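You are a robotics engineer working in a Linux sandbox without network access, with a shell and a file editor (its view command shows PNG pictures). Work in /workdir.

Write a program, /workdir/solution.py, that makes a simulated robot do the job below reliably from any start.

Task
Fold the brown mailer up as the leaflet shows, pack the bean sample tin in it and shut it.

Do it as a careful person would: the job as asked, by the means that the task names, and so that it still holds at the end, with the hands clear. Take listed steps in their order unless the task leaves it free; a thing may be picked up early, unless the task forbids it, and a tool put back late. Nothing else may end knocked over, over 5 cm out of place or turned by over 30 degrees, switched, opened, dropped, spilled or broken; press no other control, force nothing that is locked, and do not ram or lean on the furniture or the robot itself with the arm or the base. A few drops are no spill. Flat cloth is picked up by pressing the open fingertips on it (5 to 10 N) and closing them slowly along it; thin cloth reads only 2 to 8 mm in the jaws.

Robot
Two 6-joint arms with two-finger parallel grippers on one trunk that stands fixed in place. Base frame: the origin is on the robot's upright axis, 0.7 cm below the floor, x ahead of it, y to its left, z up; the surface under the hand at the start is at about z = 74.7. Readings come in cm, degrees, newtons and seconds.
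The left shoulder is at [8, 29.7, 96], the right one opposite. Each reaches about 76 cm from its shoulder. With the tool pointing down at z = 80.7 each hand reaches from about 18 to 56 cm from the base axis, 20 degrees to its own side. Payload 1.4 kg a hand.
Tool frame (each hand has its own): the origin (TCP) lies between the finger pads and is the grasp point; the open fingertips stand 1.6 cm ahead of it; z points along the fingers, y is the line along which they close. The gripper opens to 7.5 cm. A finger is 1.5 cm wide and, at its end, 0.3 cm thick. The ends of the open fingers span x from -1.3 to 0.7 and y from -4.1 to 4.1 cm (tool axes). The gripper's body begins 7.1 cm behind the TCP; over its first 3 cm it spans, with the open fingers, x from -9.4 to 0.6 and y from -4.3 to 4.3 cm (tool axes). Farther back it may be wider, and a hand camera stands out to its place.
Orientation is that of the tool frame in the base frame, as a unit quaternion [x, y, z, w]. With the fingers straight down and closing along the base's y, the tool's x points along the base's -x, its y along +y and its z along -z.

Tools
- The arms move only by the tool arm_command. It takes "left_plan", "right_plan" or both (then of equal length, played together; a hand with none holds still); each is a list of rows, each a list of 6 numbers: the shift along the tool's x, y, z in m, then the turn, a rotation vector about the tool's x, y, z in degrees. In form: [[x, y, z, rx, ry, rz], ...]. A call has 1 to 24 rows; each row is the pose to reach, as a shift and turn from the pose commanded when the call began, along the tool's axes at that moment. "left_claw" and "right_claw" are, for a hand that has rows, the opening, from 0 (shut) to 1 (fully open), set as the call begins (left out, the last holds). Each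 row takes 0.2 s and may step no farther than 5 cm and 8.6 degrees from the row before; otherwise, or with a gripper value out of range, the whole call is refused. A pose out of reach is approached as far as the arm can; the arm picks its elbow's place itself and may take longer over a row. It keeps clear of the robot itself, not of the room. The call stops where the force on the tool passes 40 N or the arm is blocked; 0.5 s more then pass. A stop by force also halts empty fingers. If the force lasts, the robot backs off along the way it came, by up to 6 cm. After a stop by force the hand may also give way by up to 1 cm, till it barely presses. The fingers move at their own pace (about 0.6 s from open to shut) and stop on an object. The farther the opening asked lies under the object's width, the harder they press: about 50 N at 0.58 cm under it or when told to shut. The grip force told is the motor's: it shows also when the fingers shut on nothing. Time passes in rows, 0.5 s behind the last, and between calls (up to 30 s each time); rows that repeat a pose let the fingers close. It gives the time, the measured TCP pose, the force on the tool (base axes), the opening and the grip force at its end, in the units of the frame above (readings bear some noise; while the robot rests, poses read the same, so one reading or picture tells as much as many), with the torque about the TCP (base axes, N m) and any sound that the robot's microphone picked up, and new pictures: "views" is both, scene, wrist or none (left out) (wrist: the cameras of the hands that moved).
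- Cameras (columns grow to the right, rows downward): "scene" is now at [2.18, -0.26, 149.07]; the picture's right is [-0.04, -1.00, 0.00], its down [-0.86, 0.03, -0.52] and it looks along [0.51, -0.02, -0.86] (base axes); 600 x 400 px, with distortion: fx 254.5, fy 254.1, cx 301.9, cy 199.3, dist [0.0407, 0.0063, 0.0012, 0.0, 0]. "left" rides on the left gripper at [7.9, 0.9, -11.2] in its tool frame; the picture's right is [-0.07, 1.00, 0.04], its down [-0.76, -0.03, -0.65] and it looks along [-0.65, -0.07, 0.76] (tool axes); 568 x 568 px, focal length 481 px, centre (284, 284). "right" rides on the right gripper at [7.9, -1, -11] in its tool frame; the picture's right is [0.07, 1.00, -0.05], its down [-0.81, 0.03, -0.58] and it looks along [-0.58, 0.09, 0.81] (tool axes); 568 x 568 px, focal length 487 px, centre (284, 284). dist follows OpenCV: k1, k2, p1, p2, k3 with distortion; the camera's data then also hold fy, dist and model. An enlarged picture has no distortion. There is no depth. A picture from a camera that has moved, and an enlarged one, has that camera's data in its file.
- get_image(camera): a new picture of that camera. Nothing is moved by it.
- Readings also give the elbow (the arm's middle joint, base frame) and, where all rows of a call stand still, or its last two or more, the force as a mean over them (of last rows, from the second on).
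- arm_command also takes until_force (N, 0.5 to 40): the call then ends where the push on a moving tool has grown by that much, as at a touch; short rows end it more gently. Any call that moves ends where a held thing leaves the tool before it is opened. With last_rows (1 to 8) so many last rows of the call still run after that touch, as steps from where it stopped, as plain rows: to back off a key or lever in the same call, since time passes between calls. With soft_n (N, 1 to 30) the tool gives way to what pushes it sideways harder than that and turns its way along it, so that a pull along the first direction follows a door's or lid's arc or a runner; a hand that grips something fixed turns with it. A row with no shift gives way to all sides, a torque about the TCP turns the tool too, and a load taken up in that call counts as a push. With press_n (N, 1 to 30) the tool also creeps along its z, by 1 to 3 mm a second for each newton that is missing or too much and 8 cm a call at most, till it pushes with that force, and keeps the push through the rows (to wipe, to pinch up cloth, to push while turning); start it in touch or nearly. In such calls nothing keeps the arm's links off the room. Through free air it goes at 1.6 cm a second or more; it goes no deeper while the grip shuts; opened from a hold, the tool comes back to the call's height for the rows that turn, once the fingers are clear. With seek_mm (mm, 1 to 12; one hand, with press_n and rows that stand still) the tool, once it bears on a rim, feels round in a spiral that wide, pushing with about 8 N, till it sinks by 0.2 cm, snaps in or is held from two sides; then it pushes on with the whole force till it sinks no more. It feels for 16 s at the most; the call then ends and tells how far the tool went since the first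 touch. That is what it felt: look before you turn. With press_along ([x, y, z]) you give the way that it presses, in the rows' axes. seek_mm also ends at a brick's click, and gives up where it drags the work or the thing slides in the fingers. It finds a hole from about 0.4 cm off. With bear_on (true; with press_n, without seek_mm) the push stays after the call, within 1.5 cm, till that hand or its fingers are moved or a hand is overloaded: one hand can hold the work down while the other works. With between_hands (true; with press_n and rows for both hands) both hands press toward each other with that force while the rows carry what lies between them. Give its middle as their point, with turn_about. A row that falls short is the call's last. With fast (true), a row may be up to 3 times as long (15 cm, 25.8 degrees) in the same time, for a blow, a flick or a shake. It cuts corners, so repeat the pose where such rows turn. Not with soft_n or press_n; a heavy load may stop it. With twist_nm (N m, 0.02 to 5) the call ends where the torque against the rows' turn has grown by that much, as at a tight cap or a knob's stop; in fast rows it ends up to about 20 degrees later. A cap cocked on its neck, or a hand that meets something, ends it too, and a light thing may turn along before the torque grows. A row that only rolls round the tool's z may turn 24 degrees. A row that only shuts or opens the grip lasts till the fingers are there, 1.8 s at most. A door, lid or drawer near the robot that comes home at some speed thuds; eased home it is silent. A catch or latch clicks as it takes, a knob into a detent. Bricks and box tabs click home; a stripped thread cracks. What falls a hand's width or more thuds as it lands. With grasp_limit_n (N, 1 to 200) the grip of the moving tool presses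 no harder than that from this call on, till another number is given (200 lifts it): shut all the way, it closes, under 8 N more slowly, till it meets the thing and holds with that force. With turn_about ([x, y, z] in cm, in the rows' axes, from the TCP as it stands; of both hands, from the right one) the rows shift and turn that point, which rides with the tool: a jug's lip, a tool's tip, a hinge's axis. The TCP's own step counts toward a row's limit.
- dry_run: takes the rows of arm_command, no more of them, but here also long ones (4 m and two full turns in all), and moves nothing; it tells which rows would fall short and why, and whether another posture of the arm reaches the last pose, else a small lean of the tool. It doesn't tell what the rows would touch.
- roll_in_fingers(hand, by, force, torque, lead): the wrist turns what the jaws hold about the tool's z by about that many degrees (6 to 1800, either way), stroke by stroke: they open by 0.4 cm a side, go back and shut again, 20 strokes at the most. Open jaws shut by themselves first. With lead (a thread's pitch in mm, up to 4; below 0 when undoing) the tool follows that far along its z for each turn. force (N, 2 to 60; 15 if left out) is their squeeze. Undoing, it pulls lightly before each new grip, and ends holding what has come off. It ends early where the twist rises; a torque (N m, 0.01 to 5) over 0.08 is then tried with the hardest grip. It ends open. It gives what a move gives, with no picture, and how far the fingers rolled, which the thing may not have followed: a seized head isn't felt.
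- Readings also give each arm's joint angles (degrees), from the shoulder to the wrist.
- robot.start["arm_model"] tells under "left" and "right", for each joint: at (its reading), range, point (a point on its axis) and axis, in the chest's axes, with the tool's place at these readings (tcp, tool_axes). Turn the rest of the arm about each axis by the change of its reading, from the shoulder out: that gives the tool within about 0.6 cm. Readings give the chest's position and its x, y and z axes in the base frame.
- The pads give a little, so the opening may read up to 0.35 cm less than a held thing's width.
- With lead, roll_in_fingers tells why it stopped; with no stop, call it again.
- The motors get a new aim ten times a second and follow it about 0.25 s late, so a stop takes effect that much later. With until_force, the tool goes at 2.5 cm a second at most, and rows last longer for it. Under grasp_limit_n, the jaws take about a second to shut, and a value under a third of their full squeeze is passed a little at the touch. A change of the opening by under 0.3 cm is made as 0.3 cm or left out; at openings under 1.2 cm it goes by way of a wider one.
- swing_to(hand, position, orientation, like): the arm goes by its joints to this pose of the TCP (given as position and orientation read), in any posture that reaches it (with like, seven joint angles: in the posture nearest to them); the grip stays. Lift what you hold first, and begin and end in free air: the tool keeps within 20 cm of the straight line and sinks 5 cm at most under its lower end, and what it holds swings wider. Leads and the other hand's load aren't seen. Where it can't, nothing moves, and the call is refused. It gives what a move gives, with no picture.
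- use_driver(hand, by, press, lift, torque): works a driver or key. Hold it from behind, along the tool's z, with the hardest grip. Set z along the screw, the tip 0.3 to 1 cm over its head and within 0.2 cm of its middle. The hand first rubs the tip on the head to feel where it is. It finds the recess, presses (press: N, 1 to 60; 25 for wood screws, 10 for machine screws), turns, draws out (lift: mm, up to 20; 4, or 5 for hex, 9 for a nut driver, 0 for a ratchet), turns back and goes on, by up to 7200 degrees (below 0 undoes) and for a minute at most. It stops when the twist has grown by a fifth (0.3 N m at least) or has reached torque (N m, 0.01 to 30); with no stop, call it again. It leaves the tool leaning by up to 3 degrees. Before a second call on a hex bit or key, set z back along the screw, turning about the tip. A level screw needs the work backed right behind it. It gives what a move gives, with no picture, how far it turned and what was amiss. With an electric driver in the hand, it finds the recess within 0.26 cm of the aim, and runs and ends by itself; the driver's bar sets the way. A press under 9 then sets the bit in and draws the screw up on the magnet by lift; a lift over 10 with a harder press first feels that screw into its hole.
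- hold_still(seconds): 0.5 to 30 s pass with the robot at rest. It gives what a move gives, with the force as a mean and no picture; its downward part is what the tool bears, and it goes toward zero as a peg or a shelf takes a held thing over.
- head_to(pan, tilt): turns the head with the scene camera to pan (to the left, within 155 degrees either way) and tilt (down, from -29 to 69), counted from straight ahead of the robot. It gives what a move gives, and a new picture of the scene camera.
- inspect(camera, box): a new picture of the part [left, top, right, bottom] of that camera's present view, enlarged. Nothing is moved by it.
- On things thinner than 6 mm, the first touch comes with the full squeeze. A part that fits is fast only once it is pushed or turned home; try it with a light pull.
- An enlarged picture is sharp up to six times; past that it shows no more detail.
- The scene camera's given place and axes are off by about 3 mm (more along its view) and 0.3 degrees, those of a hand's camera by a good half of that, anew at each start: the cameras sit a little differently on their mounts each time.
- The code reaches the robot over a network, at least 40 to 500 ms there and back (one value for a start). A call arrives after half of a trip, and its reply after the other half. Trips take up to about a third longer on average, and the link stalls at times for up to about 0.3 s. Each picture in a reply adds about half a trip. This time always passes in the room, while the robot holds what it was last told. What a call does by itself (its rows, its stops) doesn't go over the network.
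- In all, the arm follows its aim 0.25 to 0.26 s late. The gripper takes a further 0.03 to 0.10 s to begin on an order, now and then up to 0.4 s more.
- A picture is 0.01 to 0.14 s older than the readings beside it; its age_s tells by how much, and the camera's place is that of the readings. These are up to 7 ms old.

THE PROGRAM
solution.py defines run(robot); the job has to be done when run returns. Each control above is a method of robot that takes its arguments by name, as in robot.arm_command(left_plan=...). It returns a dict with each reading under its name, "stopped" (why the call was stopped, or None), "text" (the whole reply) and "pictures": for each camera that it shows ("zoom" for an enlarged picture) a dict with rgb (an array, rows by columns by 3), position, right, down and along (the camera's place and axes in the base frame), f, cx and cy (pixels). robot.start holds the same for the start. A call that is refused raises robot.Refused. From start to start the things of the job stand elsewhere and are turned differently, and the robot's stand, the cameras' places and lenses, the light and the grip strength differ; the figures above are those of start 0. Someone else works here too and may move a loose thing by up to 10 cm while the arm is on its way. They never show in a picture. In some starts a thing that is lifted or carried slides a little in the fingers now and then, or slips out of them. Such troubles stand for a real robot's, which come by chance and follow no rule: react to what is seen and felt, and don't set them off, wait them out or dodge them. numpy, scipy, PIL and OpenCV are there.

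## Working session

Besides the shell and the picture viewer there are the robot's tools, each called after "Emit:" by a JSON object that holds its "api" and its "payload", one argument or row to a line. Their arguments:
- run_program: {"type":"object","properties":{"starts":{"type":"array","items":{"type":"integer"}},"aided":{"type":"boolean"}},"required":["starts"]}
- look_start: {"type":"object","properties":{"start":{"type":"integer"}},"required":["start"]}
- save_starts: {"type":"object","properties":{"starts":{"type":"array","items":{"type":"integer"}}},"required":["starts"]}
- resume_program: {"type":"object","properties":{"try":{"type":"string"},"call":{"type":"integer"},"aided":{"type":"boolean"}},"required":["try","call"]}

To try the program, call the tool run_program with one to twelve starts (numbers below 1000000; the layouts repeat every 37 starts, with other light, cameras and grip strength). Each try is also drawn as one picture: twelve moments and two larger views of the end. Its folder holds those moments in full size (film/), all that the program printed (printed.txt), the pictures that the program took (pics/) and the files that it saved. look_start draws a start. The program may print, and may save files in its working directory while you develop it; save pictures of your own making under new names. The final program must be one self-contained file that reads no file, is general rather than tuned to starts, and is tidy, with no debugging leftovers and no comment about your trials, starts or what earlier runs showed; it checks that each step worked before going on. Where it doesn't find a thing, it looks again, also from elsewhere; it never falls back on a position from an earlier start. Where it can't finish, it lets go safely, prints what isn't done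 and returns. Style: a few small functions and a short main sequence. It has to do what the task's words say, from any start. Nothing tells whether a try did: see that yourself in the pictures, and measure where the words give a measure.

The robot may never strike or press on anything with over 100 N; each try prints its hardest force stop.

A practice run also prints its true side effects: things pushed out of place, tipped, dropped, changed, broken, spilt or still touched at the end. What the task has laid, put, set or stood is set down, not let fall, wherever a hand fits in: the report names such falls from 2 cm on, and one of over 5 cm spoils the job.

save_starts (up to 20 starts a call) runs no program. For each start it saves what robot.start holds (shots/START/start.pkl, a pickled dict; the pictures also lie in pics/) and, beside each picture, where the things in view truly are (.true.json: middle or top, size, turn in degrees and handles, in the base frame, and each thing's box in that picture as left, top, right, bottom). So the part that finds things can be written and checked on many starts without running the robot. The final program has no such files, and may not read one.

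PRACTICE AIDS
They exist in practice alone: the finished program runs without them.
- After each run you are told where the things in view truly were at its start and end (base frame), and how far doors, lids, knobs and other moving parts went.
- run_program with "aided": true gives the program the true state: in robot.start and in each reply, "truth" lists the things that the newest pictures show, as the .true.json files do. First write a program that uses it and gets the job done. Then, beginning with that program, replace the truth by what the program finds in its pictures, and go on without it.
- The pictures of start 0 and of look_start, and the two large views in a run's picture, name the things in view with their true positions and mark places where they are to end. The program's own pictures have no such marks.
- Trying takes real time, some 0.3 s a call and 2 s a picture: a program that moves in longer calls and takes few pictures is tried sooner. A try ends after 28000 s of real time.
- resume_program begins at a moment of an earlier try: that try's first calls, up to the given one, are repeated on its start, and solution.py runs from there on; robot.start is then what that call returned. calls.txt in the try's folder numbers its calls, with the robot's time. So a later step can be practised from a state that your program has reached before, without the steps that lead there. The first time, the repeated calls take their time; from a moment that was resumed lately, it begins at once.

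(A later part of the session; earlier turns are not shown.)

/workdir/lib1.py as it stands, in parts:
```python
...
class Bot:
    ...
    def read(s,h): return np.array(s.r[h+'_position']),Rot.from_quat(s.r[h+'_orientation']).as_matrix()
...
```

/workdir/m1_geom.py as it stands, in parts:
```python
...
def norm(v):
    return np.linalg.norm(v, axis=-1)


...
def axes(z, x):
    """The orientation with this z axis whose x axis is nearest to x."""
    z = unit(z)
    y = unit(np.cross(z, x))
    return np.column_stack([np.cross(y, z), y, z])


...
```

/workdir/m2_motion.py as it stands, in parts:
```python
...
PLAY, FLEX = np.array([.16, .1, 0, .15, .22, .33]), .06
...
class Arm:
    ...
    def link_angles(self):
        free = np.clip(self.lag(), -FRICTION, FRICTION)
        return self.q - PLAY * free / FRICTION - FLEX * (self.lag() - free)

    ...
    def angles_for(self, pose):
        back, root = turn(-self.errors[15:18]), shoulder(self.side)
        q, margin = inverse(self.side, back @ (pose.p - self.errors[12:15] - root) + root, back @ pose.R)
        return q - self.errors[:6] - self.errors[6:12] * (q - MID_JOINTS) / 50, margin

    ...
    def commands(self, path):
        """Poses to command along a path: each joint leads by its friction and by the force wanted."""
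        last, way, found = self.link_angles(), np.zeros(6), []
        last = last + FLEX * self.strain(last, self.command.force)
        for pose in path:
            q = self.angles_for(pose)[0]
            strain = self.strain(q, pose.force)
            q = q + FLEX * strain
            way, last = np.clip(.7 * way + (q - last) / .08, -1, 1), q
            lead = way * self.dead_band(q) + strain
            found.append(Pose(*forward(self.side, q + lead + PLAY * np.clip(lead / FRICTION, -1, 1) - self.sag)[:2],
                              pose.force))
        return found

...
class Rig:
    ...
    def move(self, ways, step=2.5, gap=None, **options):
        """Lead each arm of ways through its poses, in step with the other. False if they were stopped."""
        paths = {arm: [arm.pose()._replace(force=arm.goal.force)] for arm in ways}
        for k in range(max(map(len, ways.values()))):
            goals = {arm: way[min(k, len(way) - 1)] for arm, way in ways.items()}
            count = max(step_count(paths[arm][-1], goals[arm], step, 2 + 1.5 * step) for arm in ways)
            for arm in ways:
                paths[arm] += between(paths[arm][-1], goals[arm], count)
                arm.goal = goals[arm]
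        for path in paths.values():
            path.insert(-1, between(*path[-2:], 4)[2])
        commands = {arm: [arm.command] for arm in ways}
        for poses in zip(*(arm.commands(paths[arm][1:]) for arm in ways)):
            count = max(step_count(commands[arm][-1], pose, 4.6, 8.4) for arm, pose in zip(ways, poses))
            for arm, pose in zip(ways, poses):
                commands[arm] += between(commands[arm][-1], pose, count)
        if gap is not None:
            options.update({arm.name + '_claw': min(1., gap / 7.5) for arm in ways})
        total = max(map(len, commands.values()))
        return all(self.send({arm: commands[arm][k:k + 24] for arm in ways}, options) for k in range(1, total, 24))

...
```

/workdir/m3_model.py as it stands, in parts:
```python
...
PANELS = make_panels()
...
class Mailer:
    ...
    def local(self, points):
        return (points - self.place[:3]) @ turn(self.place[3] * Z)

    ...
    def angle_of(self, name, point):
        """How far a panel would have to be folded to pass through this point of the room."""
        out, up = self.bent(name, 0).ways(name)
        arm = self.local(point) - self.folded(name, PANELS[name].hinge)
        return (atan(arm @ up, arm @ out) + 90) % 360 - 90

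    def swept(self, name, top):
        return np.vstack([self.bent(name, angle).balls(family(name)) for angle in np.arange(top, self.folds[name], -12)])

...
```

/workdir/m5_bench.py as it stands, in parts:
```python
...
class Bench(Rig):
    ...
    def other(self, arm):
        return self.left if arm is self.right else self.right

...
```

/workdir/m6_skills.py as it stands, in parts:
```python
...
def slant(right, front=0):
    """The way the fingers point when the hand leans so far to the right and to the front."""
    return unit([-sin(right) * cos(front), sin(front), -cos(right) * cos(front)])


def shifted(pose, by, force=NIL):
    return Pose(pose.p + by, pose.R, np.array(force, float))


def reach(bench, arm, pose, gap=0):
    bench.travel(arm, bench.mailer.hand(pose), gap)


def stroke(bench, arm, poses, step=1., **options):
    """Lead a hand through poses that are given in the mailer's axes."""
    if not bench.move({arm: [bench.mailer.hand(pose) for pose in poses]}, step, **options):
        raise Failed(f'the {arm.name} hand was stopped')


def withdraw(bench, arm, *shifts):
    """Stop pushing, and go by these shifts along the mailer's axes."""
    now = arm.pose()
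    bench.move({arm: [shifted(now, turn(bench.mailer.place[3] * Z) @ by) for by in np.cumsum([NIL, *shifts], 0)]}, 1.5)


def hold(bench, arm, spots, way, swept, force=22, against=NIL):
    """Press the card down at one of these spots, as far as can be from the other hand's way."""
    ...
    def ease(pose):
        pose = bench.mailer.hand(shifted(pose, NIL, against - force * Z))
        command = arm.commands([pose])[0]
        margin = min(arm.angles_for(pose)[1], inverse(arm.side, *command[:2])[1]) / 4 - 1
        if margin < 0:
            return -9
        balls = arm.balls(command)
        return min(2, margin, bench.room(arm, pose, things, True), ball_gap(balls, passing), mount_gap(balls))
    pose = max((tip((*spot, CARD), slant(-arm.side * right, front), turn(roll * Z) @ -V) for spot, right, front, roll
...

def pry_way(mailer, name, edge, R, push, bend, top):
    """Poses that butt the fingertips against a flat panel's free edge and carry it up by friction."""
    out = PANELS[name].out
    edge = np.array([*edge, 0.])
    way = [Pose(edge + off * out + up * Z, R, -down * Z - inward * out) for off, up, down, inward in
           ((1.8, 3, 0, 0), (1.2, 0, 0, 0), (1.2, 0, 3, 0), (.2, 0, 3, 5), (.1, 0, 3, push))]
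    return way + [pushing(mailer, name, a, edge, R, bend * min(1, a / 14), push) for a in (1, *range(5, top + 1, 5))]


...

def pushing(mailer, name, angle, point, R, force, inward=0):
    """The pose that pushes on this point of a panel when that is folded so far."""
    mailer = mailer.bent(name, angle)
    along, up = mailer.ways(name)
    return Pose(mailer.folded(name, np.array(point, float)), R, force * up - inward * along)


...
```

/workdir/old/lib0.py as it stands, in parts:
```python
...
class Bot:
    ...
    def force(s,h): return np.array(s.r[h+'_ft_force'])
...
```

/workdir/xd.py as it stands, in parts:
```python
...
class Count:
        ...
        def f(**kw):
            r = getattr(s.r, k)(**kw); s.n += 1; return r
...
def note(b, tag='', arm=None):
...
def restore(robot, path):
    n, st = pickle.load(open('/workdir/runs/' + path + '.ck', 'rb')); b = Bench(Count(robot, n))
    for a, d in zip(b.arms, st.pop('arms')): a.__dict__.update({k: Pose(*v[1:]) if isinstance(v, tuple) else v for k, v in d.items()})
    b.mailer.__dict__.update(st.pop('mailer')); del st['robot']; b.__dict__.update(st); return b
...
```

```bash
cd /workdir
python3 - <<'E'
s=open('m2_motion.py').read()
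s=s.replace("""        last, way, found = self.link_angles(), np.zeros(6), []
        last = last + FLEX * self.strain(last, self.command.force)
        for pose in path:
            q = self.angles_for(pose)[0]
            strain = self.strain(q, pose.force)
            q = q + FLEX * strain
            way, last = np.clip(.7 * way + (q - last) / .08, -1, 1), q
""","""        last, way, found = None, np.zeros(6), []
        for pose in path:
            q = self.angles_for(pose)[0]
            strain = self.strain(q, pose.force)
            q = q + FLEX * strain
            way, last = way if last is None else np.clip(.7 * way + (q - last) / .08, -1, 1), q
""")
s=s.replace("paths = {arm: [arm.pose()._replace(force=arm.goal.force)] for arm in ways}","paths = {arm: [arm.goal if arm.goal.force.any() else arm.pose()] for arm in ways}")
s=s.replace("arm.commands(paths[arm][1:])","arm.commands(paths[arm])[1:]")
open('m2_motion.py','w').write(s)
s=open('m6_skills.py').read()
a=s.index("def pry_way");b=s.index("def pushing")
s=s[:a]+'''Edge = namedtuple('Edge', 'panel spot R push bend')


def prying(mailer, edge, angle, extra=0):
    return pushing(mailer, edge.panel, angle, (*edge.spot, 0), edge.R, edge.bend * min(1, angle / 14) + extra, edge.push)


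def pry(bench, arm, edge, top):
    """Butt the fingertips against a panel's free edge and carry it up by friction. Gives the angle reached."""
    panel, start = PANELS[edge.panel], prying(bench.mailer, edge, 0)
    reach(bench, arm, shifted(start, 1.8 * panel.out + 3 * Z))
    stroke(bench, arm, [shifted(start, off * panel.out, -down * Z - inward * panel.out) for off, down, inward in
                        ((1.2, 0, 0), (1.2, 4, 0), (.1, 4, 7), (.1, 8, 3), (.1, 6, edge.push), (0, 0, edge.push))], .7)
    reached, extra = -9, 1
    while reached < top and extra < 8:
        angle = bench.mailer.angle_of(edge.panel, arm.pose().p)
        miss = bench.mailer.local(arm.pose().p) - prying(bench.mailer, edge, angle).p
        print('%.0f(%.1f)' % (angle, norm(miss)), end=' ')
        if norm(miss) > 2 or angle > max(reached, 0) + 25:
            break
        reached, extra = angle, extra + .7 * (angle < reached + 2)
        stroke(bench, arm, [prying(bench.mailer, edge, max(angle, 0) + 6, extra)], .3)
    note(bench, 'pried')
    return reached


'''+s[b:]
s=s.replace("        if margin < 0:\n","        if margin < 0 or norm(command.p - pose.p) > 13.5:\n").replace("min(2, margin,","min(1, margin,")
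open('m6_skills.py','w').write(s)
E
cat > x4.py <<'E'
def main(robot):
    b=restore(robot,'013_start3/dragged');L,R=b.arms;note(b)
    e=Edge('front',(2.5,-12.9),axes(slant(20),U),14,5)
    hold(b,L,product((1,-1,-3),(2,4)),[prying(b.mailer,e,a) for a in range(0,40,5)],b.mailer.swept('front',40),28,-8*V)
    for k in range(3):
        a=pry(b,R,e,30);withdraw(b,R,-3*V);note(b)
        if a>30: break
    withdraw(b,L,3*Z)
    e=Edge('left wing',(-15.05,20),axes(slant(0,28),-V),10,3.3)
    hold(b,R,[(0,20),(6,20)],[prying(b.mailer,e,a) for a in range(0,60,5)],b.mailer.swept('left wing',40),26,-5*U)
    pry(b,L,e,50);withdraw(b,L,-4*U);withdraw(b,R,3*Z);note(b)
    for A,s,n in ((L,-1,'left outer'),(R,1,'right outer')):
        e=Edge(n,(23.85*s,0),axes(slant(0,15),-V),7,1.5)
        hold(b,b.other(A),[(0,0)],[prying(b.mailer,e,a) for a in range(0,40,5)],b.mailer.swept(n,40),22,3*s*U)
        pry(b,A,e,30);withdraw(b,A,4*s*U);withdraw(b,b.other(A),3*Z);note(b)
E
./mk x4.py
```

```text
(no output)
```

Emit:
{"api": "resume_program", "payload": {
  "try": "013_start3",
  "call": 102,
  "aided": true
}}

```text
start 3: the program ran to its end; ended at 292 s after 22 calls; force stops 0; side effects: none; picture: runs/033_start3/film.png
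truly, at the start (base frame, cm): brown mailer middle [37.5, -1.5, 75.0], turned -86.0 degrees; bean sample tin middle [57.6, -26.7, 76.5], turned -24.0 degrees; brown mailer inside top [37.9, -1.5, 75.1], turned -86.0 degrees; brown mailer right inner wall middle [38.9, -22.4, 75.0], turned to 0.0 degrees (shut 90.0, open 0.0); brown mailer right wall top middle [38.6, -18.9, 75.0], turned to 0.0 degrees (shut 90.0, open 0.0); brown mailer right outer wall middle [38.4, -15.5, 75.0], turned to 0.0 degrees (shut 90.0, open 0.0); brown mailer right front ear middle [28.7, -15.6, 75.0], turned to -0.0 degrees (shut 90.0, open 0.0); brown mailer left front ear middle [26.9, 11.3, 75.0], turned to -0.0 degrees (shut 90.0, open 0.0); brown mailer front wall middle [27.7, -2.2, 75.0], turned to 0.0 degrees (shut 90.0, open 0.0); brown mailer right back ear middle [48.0, -14.3, 75.0], turned to 0.0 degrees (shut 90.0, open 0.0); brown mailer left outer wall middle [36.5, 12.5, 75.0], turned to 0.0 degrees (shut 90.0, open 0.0); brown mailer left wall top middle [36.3, 15.9, 75.0], turned to 0.0 degrees (shut 90.0, open 0.0); brown mailer left inner wall middle [36.1, 19.4, 75.0], turned to 0.0 degrees (shut 90.0, open 0.0); brown mailer left back ear middle [46.2, 12.6, 75.0], turned to 0.0 degrees (shut 90.0, open 0.0); brown mailer back wall middle [47.3, -0.8, 75.0], turned to -0.0 degrees (shut 90.0, open 0.0); brown mailer right lid wing middle [57.8, -12.2, 75.0], turned to 0.0 degrees (shut 90.0, open 0.0)
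truly, at the end (base frame, cm): brown mailer middle [40.9, 3.0, 75.0], turned -89.0 degrees; bean sample tin middle [57.6, -26.7, 76.5], turned -24.0 degrees; brown mailer inside top [41.3, 3.0, 75.1], turned -89.0 degrees; brown mailer front wall middle [31.7, 2.9, 76.9], turned to 37.1 degrees (shut 90.0, open 0.0); brown mailer right front ear middle [32.0, -10.6, 76.8], turned to 0.0 degrees (shut 90.0, open 0.0); brown mailer right outer wall middle [41.1, -11.0, 75.0], turned to 0.0 degrees (shut 90.0, open 0.0); brown mailer left front ear middle [31.6, 16.4, 76.8], turned to 0.0 degrees (shut 90.0, open 0.0); brown mailer back wall middle [50.7, 3.2, 75.0], turned to 0.0 degrees (shut 90.0, open 0.0); brown mailer right wall top middle [41.1, -14.5, 75.0], turned to 0.2 degrees (shut 90.0, open 0.0); brown mailer left outer wall middle [40.7, 17.0, 75.0], turned to 0.0 degrees (shut 90.0, open 0.0); brown mailer right back ear middle [50.7, -10.3, 75.0], turned to 0.0 degrees (shut 90.0, open 0.0); brown mailer right inner wall middle [41.2, -17.9, 75.0], turned to 0.0 degrees (shut 90.0, open 0.0); brown mailer left wall top middle [40.6, 20.5, 75.0], turned to -0.0 degrees (shut 90.0, open 0.0); brown mailer left back ear middle [50.4, 16.6, 75.0], turned to 0.0 degrees (shut 90.0, open 0.0); brown mailer left inner wall middle [40.6, 23.9, 75.0], turned to -0.0 degrees (shut 90.0, open 0.0); brown mailer lid middle [60.3, 3.3, 75.0], turned to -0.0 degrees (shut 90.0, open 0.0)
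truly, parts that move: brown mailer right inner wall turns from 90 (shut) to 0 (open) degrees: 0 at the start, 0 to 0 on the way, 0 at the end; brown mailer right wall top turns from 90 (shut) to 0 (open) degrees: 0 at the start, 0 to 0.2 on the way, 0.2 at the end; brown mailer right outer wall turns from 90 (shut) to 0 (open) degrees: 0 at the start, 0 to 0 on the way, 0 at the end; brown mailer right front ear turns from 90 (shut) to 0 (open) degrees: -0 at the start, -0 to -0 on the way, 0 at the end; brown mailer left front ear turns from 90 (shut) to 0 (open) degrees: -0 at the start, -0 to -0 on the way, 0 at the end; brown mailer front wall turns from 90 (shut) to 0 (open) degrees: 0 at the start, 0 to 37.4 on the way, 37.1 at the end; brown mailer right back ear turns from 90 (shut) to 0 (open) degrees: 0 at the start, 0 to 0 on the way, 0 at the end; brown mailer left outer wall turns from 90 (shut) to 0 (open) degrees: 0 at the start, 0 to 0 on the way, 0 at the end
103  
  hold [-3.   2.   0.3] [ 0.5 -0.2 -0.9] [-0.5 -0.9 -0.1] 1.0
-1(1.0) 2(1.0) 4(1.0) 7(1.1) 10(1.1) 12(1.1) 13(1.1) 17(1.1) 21(1.1) 26(1.1) 36(1.1) 119 pried front=37 
121  
  hold [ 0.  20.   0.3] [-0.3  0.2 -1. ] [-0.  -1.  -0.2] -9
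EXC Failed('the right hand finds no free way') [('main', 986), ('hold', 772), ('reach', 737), ('travel', 642), ('route', 637)]
```

```bash
cd /workdir && ls && cat m1_geom.py m2_motion.py
```

```text
dev.py
dl.py
fake.py
lib1.py
m1_geom.py
m2_motion.py
m3_model.py
m4_vision.py
m5_bench.py
m6_skills.py
m7_steps.py
mk
model0.py
mont.py
old
pics
runs
shots
solution.py
start0
t1.py
t2.py
x1.py
x2.py
x3.py
x4.py
x5.py
xd.py
"""Fold the brown mailer as its leaflet shows, pack the bean sample tin and shut it.

Lengths are in cm, angles in degrees, forces in N. A hand's position is that of its fingertips.
The mailer's own axes: U to its right, V towards its lid, Z up, from the table under its middle.
"""
from collections import namedtuple
from itertools import product

import cv2
import numpy as np
from scipy.ndimage import map_coordinates
from scipy.optimize import least_squares
from scipy.spatial.distance import cdist
from scipy.spatial.transform import Rotation

U, V, Z = np.eye(3)
NIL = np.zeros(3)
Pose = namedtuple('Pose', 'p R force', defaults=[NIL])


class Failed(Exception):
    """A step could not be done."""


# ---------------------------------------------------------------- geometry

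def sin(a):
    return np.sin(np.radians(a))


def cos(a):
    return np.cos(np.radians(a))


def atan(y, x):
    return np.degrees(np.arctan2(y, x))


def norm(v):
    return np.linalg.norm(v, axis=-1)


def unit(v):
    return np.asarray(v, float) / norm(v)[..., None]


def turn(vector):
    return cv2.Rodrigues(np.radians(np.asarray(vector, float)))[0]


def turn_of(R):
    return Rotation.from_matrix(R).as_rotvec(degrees=True)


def axes(z, x):
    """The orientation with this z axis whose x axis is nearest to x."""
    z = unit(z)
    y = unit(np.cross(z, x))
    return np.column_stack([np.cross(y, z), y, z])


def between(a, b, count):
    """So many even steps from pose a to pose b, without a itself."""
    swing = turn_of(a.R.T @ b.R)
    return [Pose(a.p + k * (b.p - a.p), a.R @ turn(k * swing), a.force + k * (b.force - a.force))
            for k in np.arange(1, count + 1) / count]


def step_count(a, b, shift, angle):
    return int(max(norm(b.p - a.p) / shift, norm(turn_of(a.R.T @ b.R)) / angle, norm(b.force - a.force) / 4)) + 1


# ---------------------------------------------------------------- the arms

UPPER_ARM, FOREARM, WRIST, ELBOW_BEND = 26.4, 25.22, 7.39, 14.1
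TOOL = np.array([4.4, 0, 18.4])
TCP_TO_TIP = 1.6
MOUNT_FRONT, MOUNT_TOP, MOUNT_SHADOW = 15.5, 89.3, 22
JOINT_LOW = np.array([-148, -88, 2, -88, 2, -118])
JOINT_HIGH = np.array([173, 118, 175, 88, 178, 118])


def shoulder(side):
    return np.array([6, 30 * side, 96.])


def inverse(side, p, R):
    """Joint angles for a pose, and how far they are from the nearest limit."""
    d = p - R @ TOOL - shoulder(side)
    heading = atan(d[1], d[0])
    out, across, _ = turn(heading * Z).T
    pitch = atan(R[:, 2] @ out, R[2, 2]) % 360
    yaw = np.degrees(np.arcsin(np.clip(R[:, 2] @ across, -1, 1)))
    r, h = d @ out - 2 - WRIST * sin(pitch), d[2] - WRIST * cos(pitch)
    fold = (r * r + h * h - UPPER_ARM ** 2 - FOREARM ** 2) / (2 * UPPER_ARM * FOREARM)
    elbow = np.degrees(np.arccos(np.clip(fold, -1, 1)))
    lift = atan(r, h) - atan(FOREARM * sin(elbow), UPPER_ARM + FOREARM * cos(elbow))
    x = cos(pitch) * out - sin(pitch) * Z
    q = np.array([-side * heading, lift, elbow + ELBOW_BEND, pitch - lift - elbow - ELBOW_BEND,
                  90 + side * yaw, side * atan(x @ R[:, 1], x @ R[:, 0])])
    return q, min(*(q - JOINT_LOW), *(JOINT_HIGH - q), 5 * (UPPER_ARM + FOREARM - np.hypot(r, h)))


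def forward(side, q):
    """Position and orientation at these joint angles, with the joints' places and axes."""
    out, across, _ = turn(-side * q[0] * Z).T
    pitch = q[1:4].sum()
    slopes = np.array([90, q[1], q[1] + q[2] - ELBOW_BEND, pitch, pitch + 90])[:, None]
    links = sin(slopes) * out + cos(slopes) * Z
    places = shoulder(side) + np.cumsum([NIL, *links[:4] * [[2], [UPPER_ARM], [FOREARM], [WRIST]], NIL], 0)
    R = np.column_stack([links[4], across, links[3]]) @ turn(side * (90 - q[4]) * U) @ turn(-side * q[5] * Z)
    return (places[-1] + R @ TOOL, R, places,
            np.array([-side * Z, across, across, across, -side * links[4], -side * R[:, 2]]))


def hand_balls(gap):
    """Balls (x, y, z, radius) that make up a gripper and its camera, in the hand's axes."""
    finger = [(0, .15, .5, .5), (0, .3, 1.5, .6), (-1.3, .3, 1.5, .6), *((x, .45, 3, .75) for x in (-.1, -1.5, -2.8)),
              *((x, 1, 5, 1.1) for x in (-.5, -2.5, -4.6)), *((x, 1.4, 7, 1.5) for x in (-.8, -3.2, -5.6, -8))]
    return np.array([(x, s * (gap / 2 + y), -back, r) for s in (1, -1) for x, y, back, r in finger]
                    + [(x, y, -9.1, 1.9) for x in (-1, -4.4, -7.8) for y in (-3, 0, 3)]
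                    + [(-4.4, 0, -back, 3.1) for back in (12, 15, 18.4)]
                    + [(1, 0, -13.5, 1.3), (4, 0, -13.5, 1.3), (7.9, 0, -12.7, 2.5)])


def arm_balls(side, q, gap):
    p, R, places, spins = forward(side, q)
    hand = hand_balls(gap)
    hand[:, :3] = p + hand[:, :3] @ R.T
    limb = [*np.linspace(places[2], places[3], 6), places[4] + 5.5 * side * spins[4]]
    return np.vstack([hand, np.column_stack([limb, [6.5, 5, 4.5, 4.5, 4.5, 4.5, 3.8]])])


def ball_gap(some, others):
    return (cdist(some[:, :3], others[:, :3]) - some[:, 3:] - others[:, 3]).min(initial=99)



def mount_gap(balls):
    x, _, z, r = balls.T
    return min(np.hypot(np.maximum(x - MOUNT_FRONT, 0), np.maximum(z - MOUNT_TOP, 0)) - r) - 1.5

STIFFNESS = np.radians([80, 80, 80, 10, 10, 10]) * 100
FRICTION = np.array([.42, 1.65, 1.0, 1.4, 1.1, 1.0])
PLAY, FLEX = np.array([.16, .1, 0, .15, .22, .33]), .06
USUAL_ERRORS = -.45 * np.isin(np.arange(24), (8, 9))
ERROR_SPREAD = np.repeat([2.5, 2.5, .3, .3, .6, .2, .15, .2], 3)
MID_JOINTS = np.array([25, 35, 75, 65, 90, 0])


class Arm:
    """One soft arm: where it truly is, and what to command so that it gets to a pose."""

    def __init__(self, name, side, reading):
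        self.name, self.side = name, side
        self.errors, self.friction, self.sag = USUAL_ERRORS, FRICTION, np.zeros(6)
        self.take(reading)
        self.command = self.read
        self.goal = self.pose()

    def take(self, reading):
        R = Rotation.from_quat(reading[self.name + '_orientation']).as_matrix()
        self.read = Pose(reading[self.name + '_position'] + TCP_TO_TIP * R[:, 2], R)
        self.gap = reading[self.name + '_finger_gap']
        self.q = inverse(self.side, *self.read[:2])[0]

    def dead_band(self, q):
        return self.friction * [1, np.clip(.6 + .65 * sin(q[1]), .5, 1.3), 1, 1, 1, 1]

    def lag(self):
        return inverse(self.side, *self.command[:2])[0] - self.q + self.sag

    def link_angles(self):
        free = np.clip(self.lag(), -FRICTION, FRICTION)
        return self.q - PLAY * free / FRICTION - FLEX * (self.lag() - free)

    def corrected(self, q, errors):
        """The true pose at these angles; errors are joint zeros, joint gains, the shoulder's shift and tilt."""
        p, R = forward(self.side, q + errors[:6] + errors[6:12] * (q - MID_JOINTS) / 50)[:2]
        tilt = turn(errors[15:18])
        return Pose(tilt @ (p - shoulder(self.side)) + shoulder(self.side) + errors[12:15], tilt @ R)

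    def pose(self):
        return self.corrected(self.link_angles(), self.errors)

    def angles_for(self, pose):
        back, root = turn(-self.errors[15:18]), shoulder(self.side)
        q, margin = inverse(self.side, back @ (pose.p - self.errors[12:15] - root) + root, back @ pose.R)
        return q - self.errors[:6] - self.errors[6:12] * (q - MID_JOINTS) / 50, margin

    def balls(self, pose, gap=None):
        return arm_balls(self.side, inverse(self.side, *pose[:2])[0], self.gap if gap is None else gap)

    def learn_friction(self, rests):
        """Fit each joint's friction and sag to how far it trailed its command at these rests."""
        bands = np.array([self.dead_band(q) * np.sign(lag) * (abs(lag) > .4 * self.dead_band(q)) for q, lag in rests])
        lags = np.array([lag for _, lag in rests]) * (bands != 0)
        terms = [np.column_stack([band, band != 0]) for band in bands.T]
        scale, bias = np.transpose([np.linalg.solve(A.T @ A + np.eye(2), A.T @ extra)
                                    for A, extra in zip(terms, (lags - bands).T)])
        self.friction, self.sag = self.friction * (1 + scale), self.sag - bias

    def strain(self, q, force):
        p, _, places, spins = forward(self.side, q)
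        return np.cross(spins, p - places) @ force / STIFFNESS

    def commands(self, path):
        """Poses to command along a path: each joint leads by its friction and by the force wanted."""
        last, way, found = None, np.zeros(6), []
        for pose in path:
            q = self.angles_for(pose)[0]
            strain = self.strain(q, pose.force)
            q = q + FLEX * strain
            way, last = way if last is None else np.clip(.7 * way + (q - last) / .08, -1, 1), q
            lead = way * self.dead_band(q) + strain
            found.append(Pose(*forward(self.side, q + lead + PLAY * np.clip(lead / FRICTION, -1, 1) - self.sag)[:2],
                              pose.force))
        return found

    def rows(self, commands):
        p, R, _ = self.command
        return [[*((R.T @ (c.p - TCP_TO_TIP * c.R[:, 2] - p) + TCP_TO_TIP * Z) / 100).tolist(),
                 *turn_of(R.T @ c.R).tolist()] for c in commands]


class Rig:
    """The robot with both arms."""

    def __init__(self, robot):
        self.robot = robot
        self.arms = self.left, self.right = Arm('left', 1, robot.start), Arm('right', -1, robot.start)
        self.reply = robot.start

    def take(self, reply):
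        self.reply = reply
        for arm in self.arms:
            arm.take(reply)
        return reply

    def move(self, ways, step=2.5, gap=None, **options):
        """Lead each arm of ways through its poses, in step with the other. False if they were stopped."""
        paths = {arm: [arm.goal if arm.goal.force.any() else arm.pose()] for arm in ways}
        for k in range(max(map(len, ways.values()))):
            goals = {arm: way[min(k, len(way) - 1)] for arm, way in ways.items()}
            count = max(step_count(paths[arm][-1], goals[arm], step, 2 + 1.5 * step) for arm in ways)
            for arm in ways:
                paths[arm] += between(paths[arm][-1], goals[arm], count)
                arm.goal = goals[arm]
        for path in paths.values():
            path.insert(-1, between(*path[-2:], 4)[2])
        commands = {arm: [arm.command] for arm in ways}
        for poses in zip(*(arm.commands(paths[arm])[1:] for arm in ways)):
            count = max(step_count(commands[arm][-1], pose, 4.6, 8.4) for arm, pose in zip(ways, poses))
            for arm, pose in zip(ways, poses):
                commands[arm] += between(commands[arm][-1], pose, count)
        if gap is not None:
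            options.update({arm.name + '_claw': min(1., gap / 7.5) for arm in ways})
        total = max(map(len, commands.values()))
        return all(self.send({arm: commands[arm][k:k + 24] for arm in ways}, options) for k in range(1, total, 24))

    def send(self, commands, options):
        plans = {arm.name + '_plan': arm.rows(poses) for arm, poses in commands.items()}
        reply = self.take(self.robot.arm_command(**plans, **options))
        done = not reply['stopped'] and 'out of reach' not in reply['text']
        for arm, poses in commands.items():
            arm.command = poses[-1] if done else arm.read
        return done

    def swing(self, arm, pose):
        """Go to a pose in free air by the joints; after it the commanded pose is known for sure."""
        self.take(self.robot.swing_to(hand=arm.name, position=(pose.p - TCP_TO_TIP * pose.R[:, 2]).tolist(),
                                      orientation=Rotation.from_matrix(pose.R).as_quat().tolist()))
        arm.command, arm.goal = pose, arm.pose()
```

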